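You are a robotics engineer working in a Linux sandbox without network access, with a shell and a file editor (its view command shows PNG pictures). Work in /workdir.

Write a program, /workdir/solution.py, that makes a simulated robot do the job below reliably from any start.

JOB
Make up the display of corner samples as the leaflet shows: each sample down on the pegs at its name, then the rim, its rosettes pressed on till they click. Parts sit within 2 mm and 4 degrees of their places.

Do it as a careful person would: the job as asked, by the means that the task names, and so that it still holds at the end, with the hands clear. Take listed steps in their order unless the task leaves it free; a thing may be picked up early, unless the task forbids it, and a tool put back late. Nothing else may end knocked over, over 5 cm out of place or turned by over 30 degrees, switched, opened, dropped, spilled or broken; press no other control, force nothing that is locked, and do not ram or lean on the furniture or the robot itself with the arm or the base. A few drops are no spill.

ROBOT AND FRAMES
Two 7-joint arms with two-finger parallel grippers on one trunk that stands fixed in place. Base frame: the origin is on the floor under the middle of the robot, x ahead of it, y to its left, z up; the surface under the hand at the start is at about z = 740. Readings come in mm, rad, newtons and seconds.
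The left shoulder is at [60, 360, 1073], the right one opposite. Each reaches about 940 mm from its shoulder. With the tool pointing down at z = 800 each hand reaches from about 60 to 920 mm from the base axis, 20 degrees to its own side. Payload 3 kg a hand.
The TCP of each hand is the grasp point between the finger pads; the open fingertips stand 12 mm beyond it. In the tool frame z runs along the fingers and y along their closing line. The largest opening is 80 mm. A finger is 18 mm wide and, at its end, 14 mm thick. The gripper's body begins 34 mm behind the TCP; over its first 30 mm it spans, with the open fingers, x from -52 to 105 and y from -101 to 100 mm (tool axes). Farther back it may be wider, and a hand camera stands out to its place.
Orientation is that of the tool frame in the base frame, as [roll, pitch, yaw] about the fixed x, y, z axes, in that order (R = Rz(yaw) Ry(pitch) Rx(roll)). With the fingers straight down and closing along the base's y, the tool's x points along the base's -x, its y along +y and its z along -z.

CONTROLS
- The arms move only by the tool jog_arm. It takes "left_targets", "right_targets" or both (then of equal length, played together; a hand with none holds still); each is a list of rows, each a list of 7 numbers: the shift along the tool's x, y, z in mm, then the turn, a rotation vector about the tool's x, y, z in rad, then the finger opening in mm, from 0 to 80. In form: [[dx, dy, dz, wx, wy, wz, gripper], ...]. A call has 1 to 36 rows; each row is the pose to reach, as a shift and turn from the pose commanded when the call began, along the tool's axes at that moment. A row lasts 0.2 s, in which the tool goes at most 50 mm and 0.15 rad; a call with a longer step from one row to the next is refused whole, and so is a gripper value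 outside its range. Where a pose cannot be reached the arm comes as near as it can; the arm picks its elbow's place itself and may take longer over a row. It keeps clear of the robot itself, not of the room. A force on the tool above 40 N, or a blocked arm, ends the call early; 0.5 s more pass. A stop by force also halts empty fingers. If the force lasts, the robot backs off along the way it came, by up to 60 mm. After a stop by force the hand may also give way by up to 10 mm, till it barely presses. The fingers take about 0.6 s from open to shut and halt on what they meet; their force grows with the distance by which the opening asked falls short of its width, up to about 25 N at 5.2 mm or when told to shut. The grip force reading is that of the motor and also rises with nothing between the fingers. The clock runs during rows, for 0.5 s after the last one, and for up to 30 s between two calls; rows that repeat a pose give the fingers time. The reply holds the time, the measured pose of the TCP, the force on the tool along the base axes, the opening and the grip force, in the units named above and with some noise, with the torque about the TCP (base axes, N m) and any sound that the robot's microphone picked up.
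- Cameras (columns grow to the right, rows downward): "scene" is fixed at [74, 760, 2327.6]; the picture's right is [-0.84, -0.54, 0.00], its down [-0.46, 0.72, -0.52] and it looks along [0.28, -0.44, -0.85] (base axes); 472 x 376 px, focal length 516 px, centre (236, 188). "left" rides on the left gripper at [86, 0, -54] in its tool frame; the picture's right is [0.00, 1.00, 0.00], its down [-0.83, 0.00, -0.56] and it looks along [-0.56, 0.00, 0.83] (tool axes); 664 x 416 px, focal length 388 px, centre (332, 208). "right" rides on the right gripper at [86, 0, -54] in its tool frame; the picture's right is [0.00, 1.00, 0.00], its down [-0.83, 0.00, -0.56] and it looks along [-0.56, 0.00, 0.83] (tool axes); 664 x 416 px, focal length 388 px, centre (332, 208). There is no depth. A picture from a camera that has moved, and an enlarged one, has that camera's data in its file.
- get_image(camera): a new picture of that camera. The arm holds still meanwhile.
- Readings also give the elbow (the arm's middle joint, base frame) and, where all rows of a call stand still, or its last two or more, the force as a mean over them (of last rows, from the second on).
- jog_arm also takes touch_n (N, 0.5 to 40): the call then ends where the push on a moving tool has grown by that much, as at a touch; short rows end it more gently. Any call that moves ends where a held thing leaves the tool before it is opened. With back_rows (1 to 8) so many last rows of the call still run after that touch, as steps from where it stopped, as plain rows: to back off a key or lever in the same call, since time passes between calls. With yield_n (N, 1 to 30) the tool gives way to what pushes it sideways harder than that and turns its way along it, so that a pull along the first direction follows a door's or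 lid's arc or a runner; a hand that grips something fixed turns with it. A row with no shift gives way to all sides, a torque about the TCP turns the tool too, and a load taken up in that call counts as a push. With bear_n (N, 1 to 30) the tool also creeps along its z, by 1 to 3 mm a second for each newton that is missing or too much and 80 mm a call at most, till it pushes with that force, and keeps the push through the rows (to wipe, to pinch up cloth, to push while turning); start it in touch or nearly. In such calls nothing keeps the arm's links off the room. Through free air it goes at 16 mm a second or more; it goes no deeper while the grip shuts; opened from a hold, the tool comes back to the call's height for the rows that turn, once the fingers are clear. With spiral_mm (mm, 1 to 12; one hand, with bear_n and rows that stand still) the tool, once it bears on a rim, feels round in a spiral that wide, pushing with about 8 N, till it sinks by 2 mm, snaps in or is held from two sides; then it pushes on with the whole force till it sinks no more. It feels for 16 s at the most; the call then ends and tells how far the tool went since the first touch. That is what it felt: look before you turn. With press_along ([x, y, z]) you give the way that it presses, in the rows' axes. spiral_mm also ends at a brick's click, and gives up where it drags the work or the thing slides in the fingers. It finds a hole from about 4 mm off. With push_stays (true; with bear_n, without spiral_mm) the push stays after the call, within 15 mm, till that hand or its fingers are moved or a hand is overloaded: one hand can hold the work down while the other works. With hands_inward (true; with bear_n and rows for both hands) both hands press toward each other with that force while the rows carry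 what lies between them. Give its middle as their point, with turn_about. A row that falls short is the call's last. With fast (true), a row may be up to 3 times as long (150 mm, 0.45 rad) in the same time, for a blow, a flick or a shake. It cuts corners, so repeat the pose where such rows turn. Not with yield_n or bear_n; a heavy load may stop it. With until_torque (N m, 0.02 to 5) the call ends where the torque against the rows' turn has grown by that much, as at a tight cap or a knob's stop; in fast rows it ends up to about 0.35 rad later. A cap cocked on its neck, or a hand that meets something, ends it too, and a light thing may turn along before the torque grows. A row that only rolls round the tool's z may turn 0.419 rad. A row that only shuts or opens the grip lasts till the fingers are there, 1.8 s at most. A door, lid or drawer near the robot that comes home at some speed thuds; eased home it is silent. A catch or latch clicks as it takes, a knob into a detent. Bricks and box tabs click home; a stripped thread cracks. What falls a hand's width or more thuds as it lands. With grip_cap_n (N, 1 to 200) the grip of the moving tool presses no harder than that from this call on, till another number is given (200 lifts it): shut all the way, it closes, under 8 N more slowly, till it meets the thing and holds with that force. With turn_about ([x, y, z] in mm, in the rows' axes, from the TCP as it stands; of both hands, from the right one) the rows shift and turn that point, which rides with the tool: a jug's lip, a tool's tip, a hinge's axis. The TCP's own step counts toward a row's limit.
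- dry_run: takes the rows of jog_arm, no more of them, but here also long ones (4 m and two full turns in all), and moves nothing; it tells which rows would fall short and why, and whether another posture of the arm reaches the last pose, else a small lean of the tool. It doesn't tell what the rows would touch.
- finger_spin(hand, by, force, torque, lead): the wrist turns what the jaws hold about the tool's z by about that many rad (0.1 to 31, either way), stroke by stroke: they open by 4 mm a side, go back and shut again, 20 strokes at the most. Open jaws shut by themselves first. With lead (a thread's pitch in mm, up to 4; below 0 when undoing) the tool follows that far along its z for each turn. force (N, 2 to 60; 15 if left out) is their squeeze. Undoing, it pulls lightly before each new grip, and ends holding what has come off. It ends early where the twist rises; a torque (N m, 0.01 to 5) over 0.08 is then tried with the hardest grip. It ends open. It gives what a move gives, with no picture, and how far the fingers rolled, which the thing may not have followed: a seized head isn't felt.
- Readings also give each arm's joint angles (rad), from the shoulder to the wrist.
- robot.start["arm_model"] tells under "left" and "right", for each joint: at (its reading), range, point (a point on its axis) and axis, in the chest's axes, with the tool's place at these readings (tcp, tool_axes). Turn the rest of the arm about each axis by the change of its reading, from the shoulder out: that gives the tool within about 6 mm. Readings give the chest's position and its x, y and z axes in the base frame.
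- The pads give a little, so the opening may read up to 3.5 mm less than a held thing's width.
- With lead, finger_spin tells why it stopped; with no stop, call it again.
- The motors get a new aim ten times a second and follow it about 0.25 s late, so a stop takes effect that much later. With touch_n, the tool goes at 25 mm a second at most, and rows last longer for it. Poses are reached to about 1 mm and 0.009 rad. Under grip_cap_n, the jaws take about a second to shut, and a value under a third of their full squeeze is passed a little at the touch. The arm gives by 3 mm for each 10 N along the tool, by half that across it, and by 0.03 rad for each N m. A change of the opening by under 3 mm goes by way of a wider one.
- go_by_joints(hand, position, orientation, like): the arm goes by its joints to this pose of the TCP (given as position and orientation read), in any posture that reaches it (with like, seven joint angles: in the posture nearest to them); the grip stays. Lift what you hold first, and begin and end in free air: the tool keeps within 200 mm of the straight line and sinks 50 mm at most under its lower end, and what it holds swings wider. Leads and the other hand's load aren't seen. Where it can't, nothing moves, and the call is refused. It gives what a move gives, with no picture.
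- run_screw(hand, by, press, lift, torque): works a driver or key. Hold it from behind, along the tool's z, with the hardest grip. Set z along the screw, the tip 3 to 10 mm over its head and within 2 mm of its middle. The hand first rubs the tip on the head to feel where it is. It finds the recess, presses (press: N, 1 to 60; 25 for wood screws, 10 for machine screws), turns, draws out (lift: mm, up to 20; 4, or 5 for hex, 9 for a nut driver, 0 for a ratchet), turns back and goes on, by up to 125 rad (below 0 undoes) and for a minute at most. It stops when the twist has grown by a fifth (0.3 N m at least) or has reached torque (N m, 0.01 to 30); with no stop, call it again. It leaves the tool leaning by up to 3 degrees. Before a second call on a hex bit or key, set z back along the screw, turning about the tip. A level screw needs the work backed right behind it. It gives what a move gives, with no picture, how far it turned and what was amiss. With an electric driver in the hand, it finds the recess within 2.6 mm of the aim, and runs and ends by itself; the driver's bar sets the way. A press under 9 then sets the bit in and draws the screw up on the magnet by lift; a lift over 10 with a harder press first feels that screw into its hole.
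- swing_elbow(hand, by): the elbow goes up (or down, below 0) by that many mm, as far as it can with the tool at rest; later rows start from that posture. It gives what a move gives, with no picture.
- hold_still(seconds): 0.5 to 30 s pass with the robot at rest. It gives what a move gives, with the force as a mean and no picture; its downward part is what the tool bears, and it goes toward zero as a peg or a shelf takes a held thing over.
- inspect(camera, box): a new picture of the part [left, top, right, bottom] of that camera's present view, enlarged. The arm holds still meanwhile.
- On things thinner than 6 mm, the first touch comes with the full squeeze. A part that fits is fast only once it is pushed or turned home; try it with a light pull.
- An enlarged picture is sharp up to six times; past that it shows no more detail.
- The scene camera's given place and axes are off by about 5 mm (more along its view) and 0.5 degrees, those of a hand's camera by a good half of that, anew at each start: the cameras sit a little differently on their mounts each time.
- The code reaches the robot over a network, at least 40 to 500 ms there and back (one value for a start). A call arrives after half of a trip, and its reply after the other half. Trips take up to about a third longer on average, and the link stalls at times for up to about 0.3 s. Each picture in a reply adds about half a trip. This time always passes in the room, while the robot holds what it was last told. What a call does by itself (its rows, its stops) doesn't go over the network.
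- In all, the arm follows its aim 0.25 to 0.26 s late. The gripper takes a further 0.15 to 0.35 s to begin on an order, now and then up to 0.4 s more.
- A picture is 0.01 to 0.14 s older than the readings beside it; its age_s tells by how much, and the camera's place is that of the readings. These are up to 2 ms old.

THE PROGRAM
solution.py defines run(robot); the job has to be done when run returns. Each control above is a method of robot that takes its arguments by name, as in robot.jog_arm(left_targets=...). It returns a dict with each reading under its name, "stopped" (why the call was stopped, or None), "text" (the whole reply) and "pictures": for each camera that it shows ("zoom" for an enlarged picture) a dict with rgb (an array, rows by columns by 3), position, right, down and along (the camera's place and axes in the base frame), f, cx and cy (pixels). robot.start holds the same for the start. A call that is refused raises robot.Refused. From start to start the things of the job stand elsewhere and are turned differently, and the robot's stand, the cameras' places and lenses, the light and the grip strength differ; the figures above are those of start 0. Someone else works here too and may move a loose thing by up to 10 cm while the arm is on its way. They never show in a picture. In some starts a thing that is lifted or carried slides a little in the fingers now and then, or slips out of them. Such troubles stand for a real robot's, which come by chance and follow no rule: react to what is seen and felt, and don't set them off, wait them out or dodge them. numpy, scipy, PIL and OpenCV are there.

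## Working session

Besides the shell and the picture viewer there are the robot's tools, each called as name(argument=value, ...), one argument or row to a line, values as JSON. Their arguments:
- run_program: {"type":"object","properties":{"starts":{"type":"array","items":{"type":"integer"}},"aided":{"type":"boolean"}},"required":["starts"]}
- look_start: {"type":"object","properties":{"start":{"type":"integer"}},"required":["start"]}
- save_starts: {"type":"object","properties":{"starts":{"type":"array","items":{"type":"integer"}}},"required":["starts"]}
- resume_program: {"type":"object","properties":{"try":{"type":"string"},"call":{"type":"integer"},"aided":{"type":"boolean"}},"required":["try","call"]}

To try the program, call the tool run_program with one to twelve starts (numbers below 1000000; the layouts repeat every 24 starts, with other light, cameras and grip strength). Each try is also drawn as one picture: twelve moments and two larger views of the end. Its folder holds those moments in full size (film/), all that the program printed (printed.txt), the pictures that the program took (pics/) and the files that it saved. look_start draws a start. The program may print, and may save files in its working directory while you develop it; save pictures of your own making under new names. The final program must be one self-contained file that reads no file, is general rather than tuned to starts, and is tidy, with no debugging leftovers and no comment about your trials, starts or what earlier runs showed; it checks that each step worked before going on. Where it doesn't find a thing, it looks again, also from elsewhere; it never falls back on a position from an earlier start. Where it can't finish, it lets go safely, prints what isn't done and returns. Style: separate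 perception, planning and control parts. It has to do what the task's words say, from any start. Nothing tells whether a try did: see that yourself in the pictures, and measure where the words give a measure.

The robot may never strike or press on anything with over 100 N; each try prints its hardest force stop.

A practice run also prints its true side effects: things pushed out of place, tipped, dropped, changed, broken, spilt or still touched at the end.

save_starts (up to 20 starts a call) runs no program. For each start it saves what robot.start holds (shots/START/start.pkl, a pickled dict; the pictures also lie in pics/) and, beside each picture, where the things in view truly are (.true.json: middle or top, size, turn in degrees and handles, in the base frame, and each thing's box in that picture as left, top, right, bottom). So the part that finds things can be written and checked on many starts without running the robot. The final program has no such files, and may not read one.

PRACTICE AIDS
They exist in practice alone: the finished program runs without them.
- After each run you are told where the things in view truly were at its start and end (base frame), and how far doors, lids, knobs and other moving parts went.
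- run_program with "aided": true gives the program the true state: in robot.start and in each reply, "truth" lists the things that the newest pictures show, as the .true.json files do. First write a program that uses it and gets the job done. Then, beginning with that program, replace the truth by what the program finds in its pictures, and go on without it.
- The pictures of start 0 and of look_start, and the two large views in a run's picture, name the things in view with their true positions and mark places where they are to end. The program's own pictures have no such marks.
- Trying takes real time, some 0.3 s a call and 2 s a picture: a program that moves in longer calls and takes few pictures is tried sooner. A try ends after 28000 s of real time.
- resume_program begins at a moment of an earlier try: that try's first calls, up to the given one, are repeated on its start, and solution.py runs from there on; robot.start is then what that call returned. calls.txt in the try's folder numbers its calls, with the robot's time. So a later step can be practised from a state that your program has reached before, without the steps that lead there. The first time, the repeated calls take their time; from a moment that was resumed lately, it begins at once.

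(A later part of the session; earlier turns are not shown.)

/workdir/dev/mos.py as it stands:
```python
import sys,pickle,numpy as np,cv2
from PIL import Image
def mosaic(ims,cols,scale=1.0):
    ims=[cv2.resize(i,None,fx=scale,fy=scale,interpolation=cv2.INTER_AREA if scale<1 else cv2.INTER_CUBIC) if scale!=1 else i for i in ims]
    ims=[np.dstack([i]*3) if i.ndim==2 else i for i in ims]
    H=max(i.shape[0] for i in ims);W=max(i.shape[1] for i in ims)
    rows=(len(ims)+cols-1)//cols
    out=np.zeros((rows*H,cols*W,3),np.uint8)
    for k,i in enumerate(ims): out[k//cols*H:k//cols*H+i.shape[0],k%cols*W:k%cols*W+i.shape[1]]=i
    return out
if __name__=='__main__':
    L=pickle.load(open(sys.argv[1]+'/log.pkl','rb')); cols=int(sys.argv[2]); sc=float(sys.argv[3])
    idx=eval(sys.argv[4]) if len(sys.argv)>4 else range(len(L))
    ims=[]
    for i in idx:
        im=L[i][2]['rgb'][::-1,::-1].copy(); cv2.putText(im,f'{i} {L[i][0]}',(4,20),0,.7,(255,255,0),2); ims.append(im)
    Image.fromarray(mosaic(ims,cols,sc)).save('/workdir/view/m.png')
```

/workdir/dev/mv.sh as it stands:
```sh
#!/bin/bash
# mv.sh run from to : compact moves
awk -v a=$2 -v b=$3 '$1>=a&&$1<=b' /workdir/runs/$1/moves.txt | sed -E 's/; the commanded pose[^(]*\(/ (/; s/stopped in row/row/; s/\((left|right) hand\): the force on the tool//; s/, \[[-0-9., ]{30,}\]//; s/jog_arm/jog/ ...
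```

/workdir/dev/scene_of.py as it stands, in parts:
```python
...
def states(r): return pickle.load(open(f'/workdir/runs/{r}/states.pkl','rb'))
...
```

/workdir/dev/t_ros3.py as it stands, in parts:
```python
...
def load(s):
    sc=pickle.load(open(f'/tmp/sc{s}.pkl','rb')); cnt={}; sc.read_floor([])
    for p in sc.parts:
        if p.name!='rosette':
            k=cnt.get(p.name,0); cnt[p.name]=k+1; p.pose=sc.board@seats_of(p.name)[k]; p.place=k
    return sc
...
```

View /workdir/runs/033_start24/film.png

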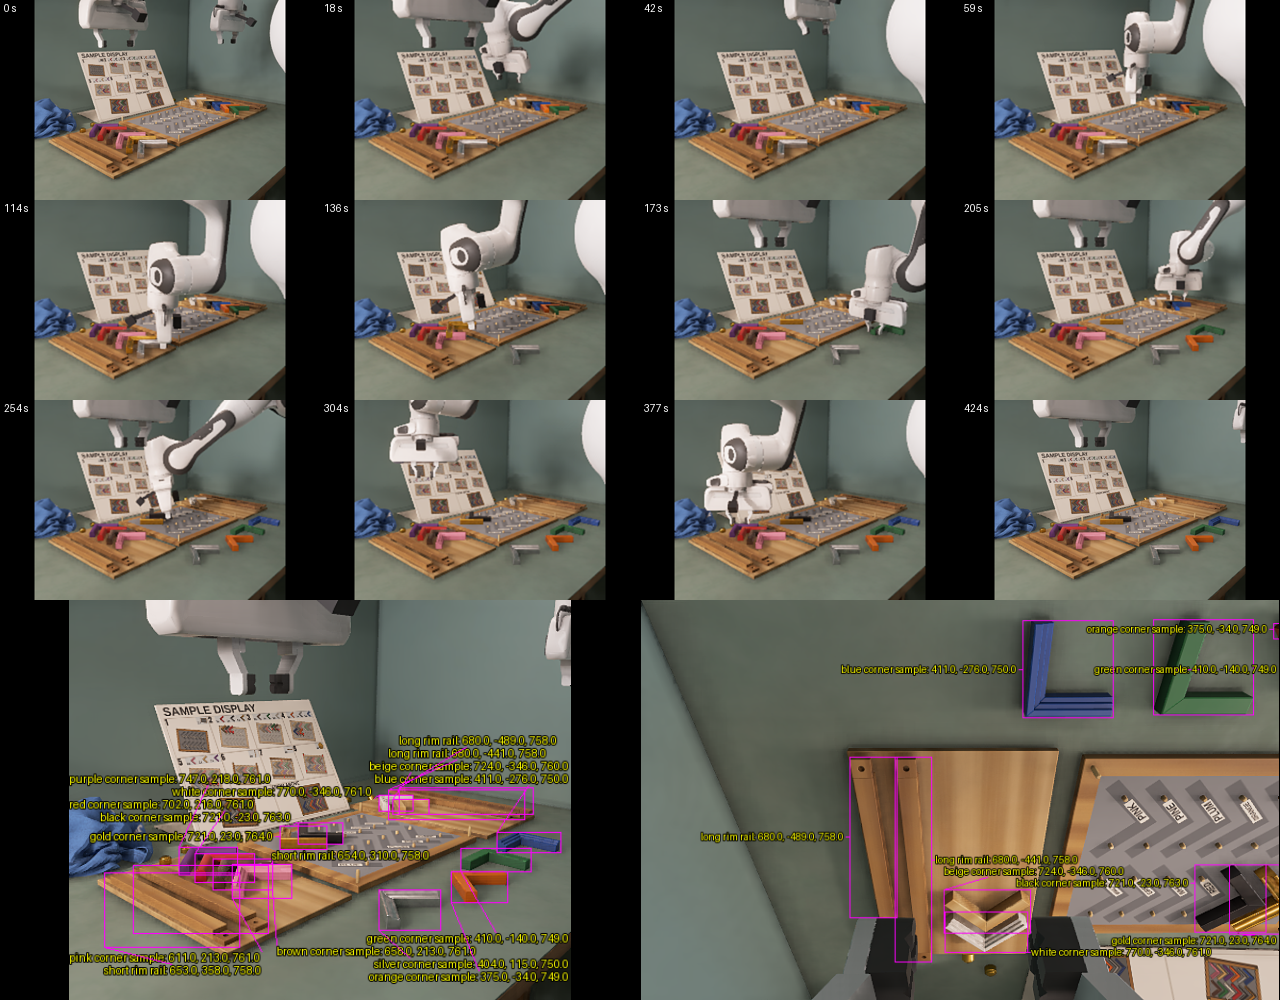

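```bash
cd /workdir; dev/mv.sh 033_start24 163 190; cat dev/lib.py dev/t_v.py dev/scene_of.py; cd dev; python3 - <<'E'
import pickle,numpy as np
np.set_printoptions(precision=1,suppress=True)
S=pickle.load(open('../runs/033_start24/states.pkl','rb'))
print(S.keys())
for k in (56,167):
  for n,p,pl in S[k]['parts']:
    if p is not None: print(k,n,p[:3,3],(p[:3,:3]@[42.5,42.5,0]+p[:3,3]),round(np.degrees(np.arctan2(p[1,0],p[0,0])),1),pl)
E
```

```text
163 277.9 jog ('left' [705.1 260.5 810.5] [0.1 -0.1 -0.9] 30.2) 
165 279.6 jog ('left' [704.2 258.8 792.5] [0.1 -0.5 -0.1] 30.2) 
166 280.7 jog ('left' [705.1 259.6 791.6] [0.4 -0.4 0.1] 30.2) 
167 282.0 jog row 3  changed by  ('left' [704.9 261.4 784.6] [-0.1 0.5 -0.1] 30.2) 
168 283.6 jog ('left' [705.5 261.7 814.4] [0.0 -0.1 0.0] 30.2) 
169 287.6 gj ('left' [697.1 238.7 958.0] [0.0 0.1 -0.6] 30.2) 
171 290.2 gj ('left' [697.6 196.1 958.1] [0.4 0.0 0.3] 30.2) 
173 294.3 gj ('left' [704.8 260.3 810.0] [0.9 -0.4 -0.1] 30.2) 
175 296.1 jog ('left' [705.4 259.6 792.0] [-0.5 -0.4 -0.2] 30.2) 
176 297.2 jog ('left' [704.6 260.7 793.0] [0.4 0.0 1.0] 30.2) 
177 298.5 jog row 4  changed by  ('left' [703.8 261.3 784.5] [-0.9 0.3 0.3] 30.2) 
178 300.1 jog ('left' [704.3 261.3 813.8] [-0.4 -0.8 0.7] 30.2) 
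179 304.1 gj ('left' [697.1 238.8 957.7] [1.3 -0.4 0.1] 30.2) 
181 306.7 gj ('left' [697.1 196.8 957.2] [0.2 0.6 -0.5] 30.2) 
183 312.0 gj ('left' [705.5 260.0 807.9] [0.0 0.9 0.5] 30.2) 
185 313.7 jog ('left' [705.0 258.5 790.0] [0.0 -0.1 -0.3] 30.2) 
186 315.0 jog row 3  changed by  ('left' [705.2 258.8 782.5] [-0.4 1.2 0.7] 30.2) 
187 316.8 jog ('left' [704.8 258.7 814.3] [-0.7 -0.6 1.0] 30.2) 
188 318.4 gj ('left' [698.5 237.5 957.4] [-0.3 -0.4 0.2] 30.2) 
190 321.0 gj ('left' [698.6 195.5 958.0] [0.4 0.7 -0.4] 30.2) 
import sys,glob,pickle,time,json
src=''.join(open(f).read() for f in sorted(glob.glob('/workdir/src/[0-9]*.py')))
open('/tmp/sol_mod.py','w').write(src); sys.path.insert(0,'/tmp')
from sol_mod import *
import sol_mod as S
from PIL import Image
from mos import mosaic
from truth import truth
np.set_printoptions(precision=2,suppress=True,linewidth=190)
def save(im,n='m'): Image.fromarray(im).save(f'/workdir/view/{n}.png')
def L(r): return pickle.load(open(f'/workdir/runs/{r}/log.pkl','rb'))
ALIAS={'brown':'walnut','purple':'plum','beige':'pine'}
def tpose(t):
    n=t['name'].split()[0]; n=ALIAS.get(n,n); c=np.array(t['centre']); y=t['yaw']*DEG
    if 'sample' in t['name']:
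        return n,flat_pose(c[0],c[1],t['foot_top_z'][0] if not t['tilt'] else c[2]-9,y)@pose((-42.5,-42.5,0))
    if 'rail' in t['name']: return n,flat_pose(c[0],c[1],c[2]-7,y)
    return 'rosette',flat_pose(c[0],c[1],c[2]-7,0)
def tool_of(st,h):
    m=np.eye(4); m[:3,:3]=Rotation.from_euler('xyz',st[h+'_orientation']).as_matrix(); m[:3,3]=st[h+'_position']; return m
def draw(view,items,k=2,hulls=(),crop=None):
    im=cv2.resize(np.clip(view.rgb,0,255).astype(np.uint8),None,fx=k,fy=k,interpolation=cv2.INTER_CUBIC)
    for sh,w,*lab in items:
        s=EdgeScan(view,sh,w,hulls,2)
        if not s.count: continue
        pl,wo=s.match(np.zeros(s.count),max(.8,.4*np.median(s.scale)))
        for p,q in zip(s.pixels,wo): cv2.circle(im,tuple(np.rint((p*k-.5)*16).astype(int)),14,(0,255,0) if q>.4 else (255,0,0),-1,cv2.LINE_AA,4)
    im=im[::-1,::-1].copy()
    for sh,w,*lab in items:
        if lab: cv2.putText(im,lab[0],tuple(((view.size-view.project(apply(w,sh.middle)))*k).astype(int)),0,.3+.1*k,(255,255,0),1,cv2.LINE_AA)
    return im
def views(r):
    out=[]
    for t,s,p,x in L(r):
        if 'jpg' in p: p['rgb']=cv2.imdecode(p['jpg'],1)
        v=View(p,Camera(**x['cam']),x['gap']); v.tag=t; v.n=len(out); out.append(v)
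    return out
def resid(shape,where,vs,key,hulls=(),reach=1.5):
    G={}
    for v in vs:
        s=EdgeScan(v,shape,where,hulls,reach)
        if not s.count: continue
        pl,wo=s.match(np.zeros(s.count),max(.8,.6*np.median(s.scale)))
        rate=s.shift_rate()@where[:3,:3]
        idx=[np.flatnonzero((shape.points==q).all(1))[0] for q in s.local]
        for i,q,p,w,r,o in zip(idx,s.local,pl,wo,rate,s.outline):
            n=unit(shape.normals[i].sum(0)); k=key(q,shape.tangents[i],o)
            sg=np.sign(r@n) if abs(r@n)>.15*np.linalg.norm(r) else 0
            if k and w>.3 and sg: G.setdefault(k,[]).append(p*sg/np.linalg.norm(r))
    for k in sorted(G): print('   ',k,len(G[k]),round(np.median(G[k]),2),round(np.std(G[k]),2))
from lib import *
V=views(sys.argv[1]); ims=[]
for k in sys.argv[2:]:
    v=V[int(k)]; im=cv2.resize(np.clip(v.rgb,0,255).astype(np.uint8),(664,416))[::-1,::-1].copy(); cv2.putText(im,k,(5,20),0,.6,(255,255,0),2); ims.append(im)
while len(ims)%2: ims.append(ims[0]*0)
save(np.vstack([np.hstack(ims[i:i+2]) for i in range(0,len(ims),2)]))
from lib import *
RUN={1:'019_start1',3:'019_start3',8:'019_start8',9:'022_start9',10:'022_start10',11:'022_start11',12:'022_start12',13:'023_start13',14:'023_start14',15:'023_start15',17:'023_start17',23:'023_start23'}
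def states(r): return pickle.load(open(f'/workdir/runs/{r}/states.pkl','rb'))
def scene_of(r):
    V=views(r); st=states(r); b=st[min(st)]['board']; W=[V[i] for i in (1,5,6,7,8,12,13,14)]
    sc=Scene(b); sc.find_surroundings(W); sc.update(W); return sc
def scene_at(r,n,base=None):
    st=states(r); k=max(k for k in st if k<=n); s=st[k]
    sc=base or scene_of(r); sc.board=s['board']
    for p,(_,w,pl) in zip(sc.parts,s['parts']): p.pose,p.place=w,pl
    sc.floor=cv2.imdecode(s['floor'],-1).astype(np.float32); sc.floor[sc.floor>=2000]=np.inf; sc.read_floor([]); return sc
if __name__=='__main__':
  for s in map(int,sys.argv[1:]):
    sc=scene_of(RUN[s]); pickle.dump(sc,open(f'/tmp/sc{s}.pkl','wb')); print(s,[p.name for p in sc.missing()],flush=True)
dict_keys([56, 86, 160, 167, 177, 186, 198, 208, 217, 227, 236, 245, 255])
56 gold [626.  214.8 750.5] [565.9 212.8 750.5] 136.9 None
56 black [ 738.9 -345.7  750.5] [ 678.8 -345.8  750.5] 135.1 None
56 red [762.4 219.  750.5] [702.3 217.  750.5] 136.9 None
56 white [ 830.  -345.7  750.5] [ 769.9 -345.7  750.5] 135.1 None
56 green [ 602.3 -345.6  750.5] [ 542.2 -345.6  750.5] 135.0 None
56 walnut [708.2 207.  750.5] [648.1 205.5 750.5] 136.5 None
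56 blue [ 693.7 -345.5  750.5] [ 633.6 -345.5  750.5] 135.0 None
56 silver [580.3 212.6 750.5] [520.2 210.6 750.5] 136.8 None
56 orange [ 647.9 -345.4  750.5] [ 587.8 -345.7  750.5] 135.3 None
56 plum [807.7 220.  750.5] [747.7 218.2 750.5] 136.8 None
56 pine [ 784.5 -345.6  750.5] [ 724.4 -345.6  750.5] 135.0 None
56 pink [671.9 215.8 750.5] [611.9 213.8 750.5] 136.9 None
56 short [653.5 358.4 750.5] [694.7 402.1 750.5] 1.7 None
56 short [655.  310.3 750.5] [696.1 354.2 750.5] 1.9 None
56 long [ 679.4 -488.8  750.5] [ 721.9 -446.3  750.5] -0.0 None
56 long [ 679.2 -440.5  750.5] [ 721.7 -398.   750.5] -0.1 None
56 rosette [ 920.6 -331.2  739.5] [ 963.1 -288.7  739.5] 0.0 None
56 rosette [806.3 266.6 750.5] [848.8 309.1 750.5] -0.0 None
56 rosette [863.2 191.9 739.5] [905.8 234.4 739.5] -0.0 None
56 rosette [ 868.9 -370.2  745.9] [ 900.7 -333.3  710.6] -10.2 None
167 gold [720.8  83.  754. ] [720.6  22.9 754. ] -135.1 0
167 black [720.6  37.5 754. ] [720.5 -22.6 754. ] -135.1 0
167 red [762.  218.6 750.5] [701.9 216.7 750.5] 136.8 None
167 white [ 830.  -345.7  750.5] [ 769.9 -345.7  750.5] 135.1 None
167 green [ 452.1 -182.4  739.5] [ 409.7 -139.8  739.5] 89.9 None
167 walnut [708.2 207.  750.5] [648.1 205.5 750.5] 136.5 None
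167 blue [ 452.7 -317.8  739.5] [ 410.2 -275.4  739.5] 90.1 None
167 silver [465.  114.7 739.5] [404.9 114.9 739.5] 134.9 None
167 orange [434.5 -34.7 739.5] [374.4 -34.5 739.5] 134.8 None
167 plum [807.7 220.  750.5] [747.7 218.2 750.5] 136.8 None
167 pine [ 784.5 -345.6  750.5] [ 724.4 -345.6  750.5] 135.0 None
167 pink [671.9 215.8 750.5] [611.9 213.8 750.5] 136.9 None
167 short [653.5 358.4 750.5] [694.7 402.1 750.5] 1.7 None
167 short [655.  310.3 750.5] [696.1 354.2 750.5] 1.9 None
167 long [ 679.4 -488.8  750.5] [ 721.9 -446.3  750.5] -0.0 None
167 long [ 679.2 -440.5  750.5] [ 721.7 -398.   750.5] -0.1 None
167 rosette [ 920.6 -331.2  739.5] [ 963.1 -288.7  739.5] 0.0 None
167 rosette [806.3 266.6 750.5] [848.8 309.1 750.5] -0.0 None
167 rosette [863.2 191.9 739.5] [905.8 234.4 739.5] -0.0 None
167 rosette [ 868.9 -370.2  745.9] [ 900.7 -333.3  710.6] -10.2 None
```

```bash
cd /workdir; cat src/35_scene.py; sed -n 145,185p src/45_plan.py
```

```text
# ======================================================================================
# Perception: the scene
# ======================================================================================

@dataclass(eq=False)
class Part:
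    name: str
    pose: np.ndarray = None      # None while its place is unknown
    place: int = None            # which of its places on the board it sits in

    @property
    def shape(self):
        return SHAPES[self.name]

    @property
    def middle(self):
        return apply(self.pose, self.shape.middle)

    def corners(self, margin=0.0):
        return [apply(self.pose, box_corners(b, margin)) for b in self.shape.boxes]


def title(part):
    return {"sample": f"the {part.name} sample", "rosette": "a rosette"}.get(kind_of(part.name), f"a {part.name} rail")


def strongest_step(points, values, frame, span, width):
    """The straight line, nearly across the frame's x, beyond which the values rise most.

    Gives the rise, and a frame on the line whose x points beyond it.
    """
    best = (0.0, None)
    edges = np.arange(span[0] - width, span[1] + width + 1)
    for angle in np.arange(-8, 8.1, 0.5) * DEG:
        turned = frame @ pose(turn=angle * UP)
        x = (points - turned[:3, 3]) @ turned[:3, 0]
        count, total = (np.r_[0, np.histogram(x, edges, weights=w)[0].cumsum()] for w in (None, values))
        means = (total[width:] - total[:-width]) / (count[width:] - count[:-width] + 30 * width)
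        rise = means[width:] - means[:-width]
        if rise.max() > best[0]:
            best = (rise.max(), turned @ pose((span[0] + rise.argmax(), 0, 0)))
    return best


class Scene:
    """What is known of the table and the things on it."""

    TALL = 1500.0

    def __init__(self, board):
        self.board = board
        self.table = board[2, 3] - BOARD_THICKNESS
        self.parts = [Part(name) for name in KIT]
        self.grid = Grid(board[:2, 3] - (560, 800), board[:2, 3] + (420, 800), 1.0)
        self.floor = np.full(self.grid.shape, np.inf, np.float32)   # lowest height seen, over the table
        self.ground = np.full(self.grid.shape, self.table + TRAY_HEIGHT, np.float32)
        self.fixed = np.zeros(self.grid.shape, np.float32)          # leaflet and walls
        self.fluff = np.zeros(self.grid.shape, np.float32)          # cloth that gives way
        self.leaflet = self.table_colour = None

    def known(self, without=()):
        return [part for part in self.parts if part.pose is not None and part not in without]

    def missing(self):
        return [part for part in self.parts if part.pose is None]

    def hulls_round(self, name, where, without=()):
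        """The hulls of the parts that lie near enough to hide some of this one."""
        own = apply(where, SHAPES[name].skin[::5])
        return [planes for part in self.known(without)
                if cdist(own, apply(part.pose, part.shape.skin[::5])).min() < 50
                for planes in world_hulls(part.shape, part.pose)]

    def beyond_board(self, point):
        return (np.abs(apply(inverse(self.board), point)[:2]) - BOARD.boxes[0, 3:5]).max()

    def levels_at(self, point):
        """The heights at which something may lie flat there."""
        beyond = self.beyond_board(point)
        on_board = [self.board[2, 3] + h for h in (0, PEG_HEIGHT, RAIL_HEIGHT, 20)] if beyond < 10 else []
        return on_board + ([self.table, self.table + TRAY_HEIGHT] if beyond > -10 else [])

    def lies_evenly(self, shape, where, without):
        """Whether the table or a tray has been seen all round that pose, and no other part lies there."""
        rim = np.vstack([surface_points([b * [1, 1, 0, 1, 1, 0] + [0, 0, 0, 5, 5, 0]], 5) for b in shape.boxes])
        floor = self.floor[tuple(self.cells(apply(where, rim)))]
        floor = floor[np.isfinite(floor)]
        return (tilt_of(where) < 0.01 and len(floor) > len(rim) / 5
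                and np.mean(abs(self.table + floor - where[2, 3]) < 2) > 0.9
                and not any(covered_share(shape, where, part.shape, part.pose) for part in self.known(without)))

    # ---- the board

    def seat(self, name, place):
        return self.board @ seats_of(name)[place]

    def free_places(self, name):
        return sorted(set(range(len(seats_of(name)))) - {part.place for part in self.parts if part.name == name})

    def follow_board(self, views, point, hulls=()):
        """Measures the board again round the point, for it lies loose. Gives how it has moved.

        A change no larger than the pictures' error counts for little.
        """
        seated = [part for part in self.parts if part.place is not None]
        shape = assembly([(BOARD, np.eye(4)), (SLAB, np.eye(4))]
                         + [(part.shape, seats_of(part.name)[part.place]) for part in seated
                            if any(view.sees(apply(part.pose, part.shape.skin)).any() for view in views)])
        frame = pose(point)
        fit = fit_shape(shape, self.board, views, [3, 3, 0, 0, 0, 0.008], hulls, frame)
        if fit.quality < 0.55:
            wider = fit_shape(shape, self.board, views, [14, 14, 0, 0, 0, 0.05], hulls, frame)
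            fit = wider if wider.quality > fit.quality + 0.08 else fit
        if fit.quality < 0.45 or fit.seen < 250:
            return np.eye(4)
        change = inverse(frame) @ fit.pose @ inverse(self.board) @ frame
        change = np.r_[change[:2, 3], 0, yaw_of(change)]
        change = frame @ flat_pose(*change * soften(np.linalg.norm(change * [1, 1, 0, 100]), 1.3)) @ inverse(frame)
        self.board = change @ self.board
        for part in seated:
            part.pose = self.seat(part.name, part.place)
        return change

    # ---- the parts

    def check(self, part, where, views):
        """The fit of the part close round that pose. None where the views show no such part there."""
        hulls = self.hulls_round(part.name, where, [part])
        turn = 0 if part.name == "rosette" else 2.5 / part.shape.points[:, 0].max()
        fit = fit_shape(part.shape, where, views, [3, 3, 0, 0, 0, turn], hulls)
        colour = skin_colour(part.shape, fit.pose, views, hulls)
        there = fit.quality > LEAST_QUALITY - 0.1 and colour is not None
        return fit if there and colour_miss(part.name, colour) < MOST_MISS else None

    def on_other_levels(self, shape, where, view, levels):
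        """The flat poses on those levels at which the view would show the shape in the same spot."""
        top = apply(where, shape.middle * [1, 1, 1.5])
        ray = (top - view.eye) / (top - view.eye)[2]
        flat = pose(top, yaw_of(where) * UP) @ pose(-shape.middle * [1, 1, 1.5])
        return [pose(ray * (z - flat[2, 3])) @ flat for z in levels]

    def refit(self, part, views, slack):
        """Measures a loose part again. Tells whether it is still there, and is what it was taken for.

        It takes two views to tell on which level it lies.
        """
        showing = best_views(part.shape, part.pose, views)
        if not showing:
            return False
        levels = sorted(self.levels_at(part.middle), key=lambda z: abs(z - part.pose[2, 3]))
        guesses = [part.pose] * int(tilt_of(part.pose) > 0.02)
        guesses += self.on_other_levels(part.shape, part.pose, showing[0], levels[:3 if showing[1:] else 1])
        alike = {other.name: other for other in self.parts
                 if other.place is None and kind_of(other.name) == kind_of(part.name)}
        misfits = self.misfits(sorted(alike), guesses, views, slack, [part])
        if not misfits:
            return False
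        name = min(misfits, key=lambda name: misfits[name][1] - 1.5 * (name == part.name))
        if name == part.name:
            part.pose = misfits[name][0]
        elif misfits[name][1] < MOST_COST:
            part.pose, alike[name].pose = alike[name].pose, misfits[name][0]
        return name == part.name

    def update(self, views):
        """Measures the loose parts in these views, forgets those that are gone, and seeks missing ones."""
        for part in self.known():
            if part.place is not None or part.pose is None:
                continue
            before, points = part.pose, apply(part.pose, part.shape.skin)
            showing = [view for view in best_views(part.shape, part.pose, views)
                       if view.sees(points).mean() > 0.7 and np.linalg.norm(view.eye - part.middle) < 450]
            if showing and not self.refit(part, showing, 4.0) and part.pose is before:
                part.pose = None
        self.search(views)
        self.read_floor(views)

    def is_taken(self, kind, where):
        """Whether a known part, the board's own pattern or the leaflet accounts for that outline."""
        shape = SHAPES["black" if kind == "sample" else kind]
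        others = [(part.shape, part.pose, 0.3) for part in self.known()
                  if where[2, 3] < part.pose[2, 3] + 12]
        if kind != "rosette":
            others += [(SHAPES[name], self.board @ seat, 0.7)
                       for name in set(KIT) - {"rosette"} for seat in seats_of(name)]
        feet = apply(inverse(self.board) @ where, shape.skin * [1, 1, 0])
        sunk = (feet[:, 2] < -5) & (np.abs(feet[:, :2]) < BOARD.boxes[0, 3:5] - 2).all(1)
        return (sunk.mean() > 0.1 or self.fixed[tuple(self.cells(feet.mean(0) + self.board[:3, 3]))] > self.table + 5
                or any(covered_share(shape, where, *other[:2]) > other[2] for other in others))

    def misfits(self, names, guesses, views, slack, without=()):
        """Fits one thing. Gives its pose and its misfit under each name that might be its own."""
        shape = SHAPES[names[0]]
        views, hulls = best_views(shape, guesses[0], views), self.hulls_round(names[0], guesses[0], without)
        colour = skin_colour(shape, guesses[0], views, hulls)
        if colour is None:
            return {}
        likeliest = min(names, key=lambda name: colour_miss(name, colour))
        first = resting_fit(likeliest, guesses, views, hulls, slack,
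                            lambda where: self.lies_evenly(shape, where, without))
        colour = skin_colour(shape, first.pose, views, hulls)
        if colour is None or first.quality < LEAST_QUALITY - 0.1:
            return {}
        doubt = LEAN_DOUBT * (tilt_of(first.pose) > 0.01)
        fits = {name: fit_shape(SHAPES[name], first.pose, views, [1, 1, 0, 0, 0, 0.01], hulls)
                for name in names if colour_miss(name, colour) < MOST_MISS}
        return {name: (fit.pose, colour_miss(name, colour) - 12 * (fit.quality - doubt))
                for name, fit in fits.items() if fit.quality - doubt > LEAST_QUALITY}

    def sightings(self, kind, hints, views, count):
        """The misfits of the things at the best hints."""
        names = sorted({part.name for part in self.missing() if kind_of(part.name) == kind})
        shape, tried, found = SHAPES[names[0]], [], []
        for _, where, view in sorted(hints, key=lambda hint: -hint[0]):
            guesses = self.on_other_levels(shape, raised(where, -1.5 * shape.middle[2]), view,
                                           self.levels_at(apply(where, shape.middle)))
            guesses = [guess for guess in guesses if not self.is_taken(kind, guess)]
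            if not guesses or any(covered_share(shape, where, shape, other) > 0.75 for other in tried):
                continue
            tried.append(where)
            found.append({name: entry for name, entry in self.misfits(names, guesses, views, 6.0).items()
                          if not self.is_taken(kind, entry[0])})
            if len(tried) == count:
                break
        return [names for names in found if names]

    def search(self, views):
        """Looks for the missing parts in these views."""
        z = self.table + 18
        kinds = [kind for kind in (*OUTLINES, "rosette")
                 if any(kind_of(part.name) == kind for part in self.missing())]
        hints = [(*hint, view) for view in views for hint in
                 outline_hints(view, [kind for kind in kinds if kind in OUTLINES], z)
                 + (rosette_hints(view, z) if "rosette" in kinds else [])]
        for group in (["sample"], ["short", "long"], ["rosette"]):
            found = []
            for kind in set(group) & set(kinds):
                own = [(score, where, view) for score, what, where, view in hints if what == kind]
                count = sum(kind_of(part.name) == kind for part in self.missing())
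                found += self.sightings(kind, own, views, count + 7)
            self.name_sightings([part for part in self.missing() if kind_of(part.name) in group], found)

    def name_sightings(self, wanted, found):
        """Gives each wanted part the sighting that suits it, no two in the same spot."""
        kept = []
        for names in sorted(found, key=lambda names: min(cost for _, cost in names.values())):
            name = min(names, key=lambda n: names[n][1])
            shape, where = SHAPES[name], names[name][0]
            if all(covered_share(shape, where, *other[:2]) < 0.3 for other in kept):
                kept.append((shape, where, names))
        costs = np.array([[names.get(part.name, (None, 0))[1] for *_, names in kept] for part in wanted])
        for i, j in zip(*linear_sum_assignment(np.minimum(costs, 0).reshape(len(wanted), len(kept)))):
            if costs[i, j] < MOST_COST:
                wanted[i].pose = kept[j][2][wanted[i].name][0]

    # ---- the table, the leaflet and the walls

    def cells(self, points):
        index = np.rint(self.grid.index(points)).astype(int)
        return np.moveaxis(np.clip(index, 0, np.array(self.grid.shape) - 1), -1, 0)

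    def table_samples(self, views):
        """Points on the table's level and what the views show there."""
        points, values = [], []
        for view in views:
            grid = grid_under(view, self.table, 1.7)
            seen, valid = top_view(view, grid, self.table)
            points.append(grid.points(self.table)[valid])
            values.append(seen[valid])
        return np.vstack(points), np.vstack(values)

    def find_surroundings(self, views):
        """The table's colour in front of the board, the leaflet behind it, and walls beside it."""
        points, values = self.table_samples(views)
        x, y, _ = apply(inverse(self.board), points).T
        self.table_colour = np.median(values[(x < -165) & (x > -260) & (abs(y) < 250)], axis=0)
        values = values - self.table_colour
        cells = self.grid.points(self.table)
        behind = (x > POST_X) & (abs(y) < 2 * POST_Y)
        paper = (values[:, 1:].sum(1) > 0.1) & (warmth(values) < 0.3) & (values[:, 0] > -0.2)
        middle = behind & (abs(y) < POST_Y)
        rise, foot = strongest_step(points[middle], paper[middle] * 1.0, self.board, (165, 380), 10)
        if rise > 0.25:
            depth, along, _ = apply(inverse(foot), points[behind & paper]).T
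            along = along[(depth > 2) & (depth < 10)]
            centre = max(range(-120, 120, 2), key=lambda c: (abs(along - c) < LEAFLET_WIDTH / 2).sum())
            self.leaflet = foot @ pose((0, centre, -BOARD_THICKNESS))
            for spread in ([12, 40, 0, 0, 0, 0.06], [3, 6, 0, 0, 0, 0.02]):
                self.leaflet = fit_shape(LEAFLET, self.leaflet, views, spread).pose
            depth, along, _ = np.moveaxis(apply(inverse(self.leaflet), cells), -1, 0)
            height = np.minimum(depth / np.tan(LEAFLET_LEAN), LEAFLET_HEIGHT * np.cos(LEAFLET_LEAN))
            self.fixed[:] = np.where((depth > 0) & (abs(along) < LEAFLET_WIDTH / 2 + 1),
                                     self.table + height, 0)
        plain = (np.abs(values[:, 1:]).max(1) < 0.15) & (x < POST_X + 100)
        for side in (1, -1):
            outer = plain & (side * y > 2 * POST_Y)
            rise, foot = strongest_step(points[outer], -warmth(values[outer]),
                                        self.board @ pose(turn=side * np.pi / 2 * UP), (450, 750), 20)
            if rise < 0.02:
                continue
            beyond = apply(inverse(foot), points)[:, 0]
            if np.median(warmth(values[(beyond > 0) & (beyond < 20)])) < -0.02:
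                self.fixed[apply(inverse(foot), cells)[..., 0] > 0] = self.TALL
        self.fixed[-1] = self.TALL

    def read_floor(self, views):
        """Notes where the views show bare table, a tray, or something blue that may stand tall.

        A spot is bare if the table shows at it, or behind the point a tray's height above it.
        """
        covers = [corners for part in self.known() for corners in part.corners(2.0)]
        for view in views:
            under = grid_under(view, self.table, 1.0)
            low, high = self.cells(under.low), self.cells(under.low + under.shape)
            window = Grid(self.grid.low + low, self.grid.low + high, 1.0)
            floor = self.floor[low[0]:low[0] + window.shape[0], low[1]:low[1] + window.shape[1]]
            for level in (0, TRAY_HEIGHT - 1):
                values, valid = top_view(view, window, self.table + level, covers)
                values -= self.table_colour
                bare = (abs(warmth(values) + 0.04) < 0.2) & (abs(values[..., 1:].sum(2)) < 0.14)
                blue = cv2.morphologyEx(np.uint8(warmth(values) < -0.3), cv2.MORPH_OPEN, np.ones((15, 15)))
                height = np.where(cv2.medianBlur(np.uint8(bare), 3), 0, np.where(blue, self.TALL, TRAY_HEIGHT))
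                np.minimum(floor, height, out=floor, where=valid, casting="unsafe")
        apart, nearest = distance_transform_edt(np.isinf(self.floor), return_indices=True)
        floor = np.where(apart < 25, self.floor[tuple(nearest)], TRAY_HEIGHT)
        heap = binary_fill_holes(cv2.morphologyEx(np.uint8(floor == self.TALL), cv2.MORPH_CLOSE, np.ones((15, 15))))
        self.fluff = heap * np.minimum(6 + 0.4 * cv2.distanceTransform(np.uint8(heap), cv2.DIST_L2, 5), 40)
        self.ground = np.float32(self.table + np.where(heap, self.fluff, floor))

    def mark_taken(self, shape, where):
        """Notes that something unknown lies under that shape."""
        for b in shape.boxes:
            for layer, base in ((self.floor, 0), (self.ground, self.table)):
                self.grid.fill(layer, apply(where, box_corners(b)), base + TRAY_HEIGHT)

    def heights(self, without=(), firm=False):
        """The height of the topmost thing at each cell of the grid; firm: of what doesn't give way."""
        heights = self.ground + (0 if firm else self.fluff)
        for part in self.known():
            if part.pose[2, 3] < self.table + 2:
                for corners in part.corners(0.5):
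                    self.grid.fill(heights, corners, self.table)
        heights = cv2.morphologyEx(heights, cv2.MORPH_OPEN, np.ones((9, 9)))     # specks are shade
        solids = [apply(self.board, box_corners(b)) for b in BOARD.boxes]
        solids += [corners for part in self.known(without) for corners in part.corners()]
        for corners in sorted(solids, key=lambda corners: corners[:, 2].max()):
            self.grid.fill(heights, corners, corners[:, 2].max())
        return np.maximum(heights, self.fixed)


    shape = SHAPES[name]
    fingers = apply(raised(tool, -2), finger_points(round(GRIPS[kind_of(name)].width)))
    body, choices = np.vstack([shape.points, fingers]), []
    for angle in sorted(range(-112, 113, 8), key=abs):
        turn = pose(shape.middle, angle * DEG * tool[:3, 1]) @ pose(-shape.middle)
        turned = raised(turn @ tool, -apply(turn, body)[:, 2].min())
        if apply(turned, HAND)[:, 2].min() > 4:
            choices.append((turned, (angle / 5) ** 2))
    return choices


class Planner:
    def __init__(self, scene, reaches):
        self.scene, self.reaches = scene, reaches
        self.failed = []      # poses of the tool at which a grip went wrong

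    # ---- taking a part up

    def pick_at(self, name, hold, stance, roll, sweep, room):
        """The tool's pose, opening and cost for this hold, and whether it meets the part squarely.

        The hand is rolled about the part, and stands aside by sweep. None if there is no room.
        """
        grip = GRIPS[kind_of(name)]
        pivot = hold.spot @ pose(7 * UP)
        centred = stance @ pivot @ pose(turn=(roll, 0, 0)) @ inverse(pivot) @ hold.tool
        if sweep and abs(room.overlap(stance, [sweep * hold.tool[:3, 1]], 0)) > 2:
            return None
        for play, slack, cost in PICK_ROOMS:
            least = round(grip.width + 2 * play + 10 * abs(np.sin(roll)))
            opening = min(least + 2 * abs(sweep), WIDEST)
            tool = centred @ pose((0, np.sign(sweep) * (opening - least) / 2, 0))
            fingers = finger_points(opening, opening - grip.width if sweep else 0)
            rise = max(room.overlap(tool, fingers, slack) + 1.2, 0)
            if rise <= grip.most_rise:
                rise = max(room.overlap(tool, HAND, slack + 1) + 1, rise)
            tool = raised(tool, rise)
            if rise <= grip.most_rise and (lack := max(5 - bite(name, inverse(stance) @ tool), 0)) < 2.8:
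                doubt = 6 * sum(np.linalg.norm(other[:3, 3] - tool[:3, 3]) < 12
                                and np.linalg.norm(turn_of(inverse(other) @ tool)) < 0.4 for other in self.failed)
                cost += rise + lack ** 2 + doubt + (roll / (6 * DEG)) ** 2 / 2 + np.sqrt(abs(sweep) / 4)
```

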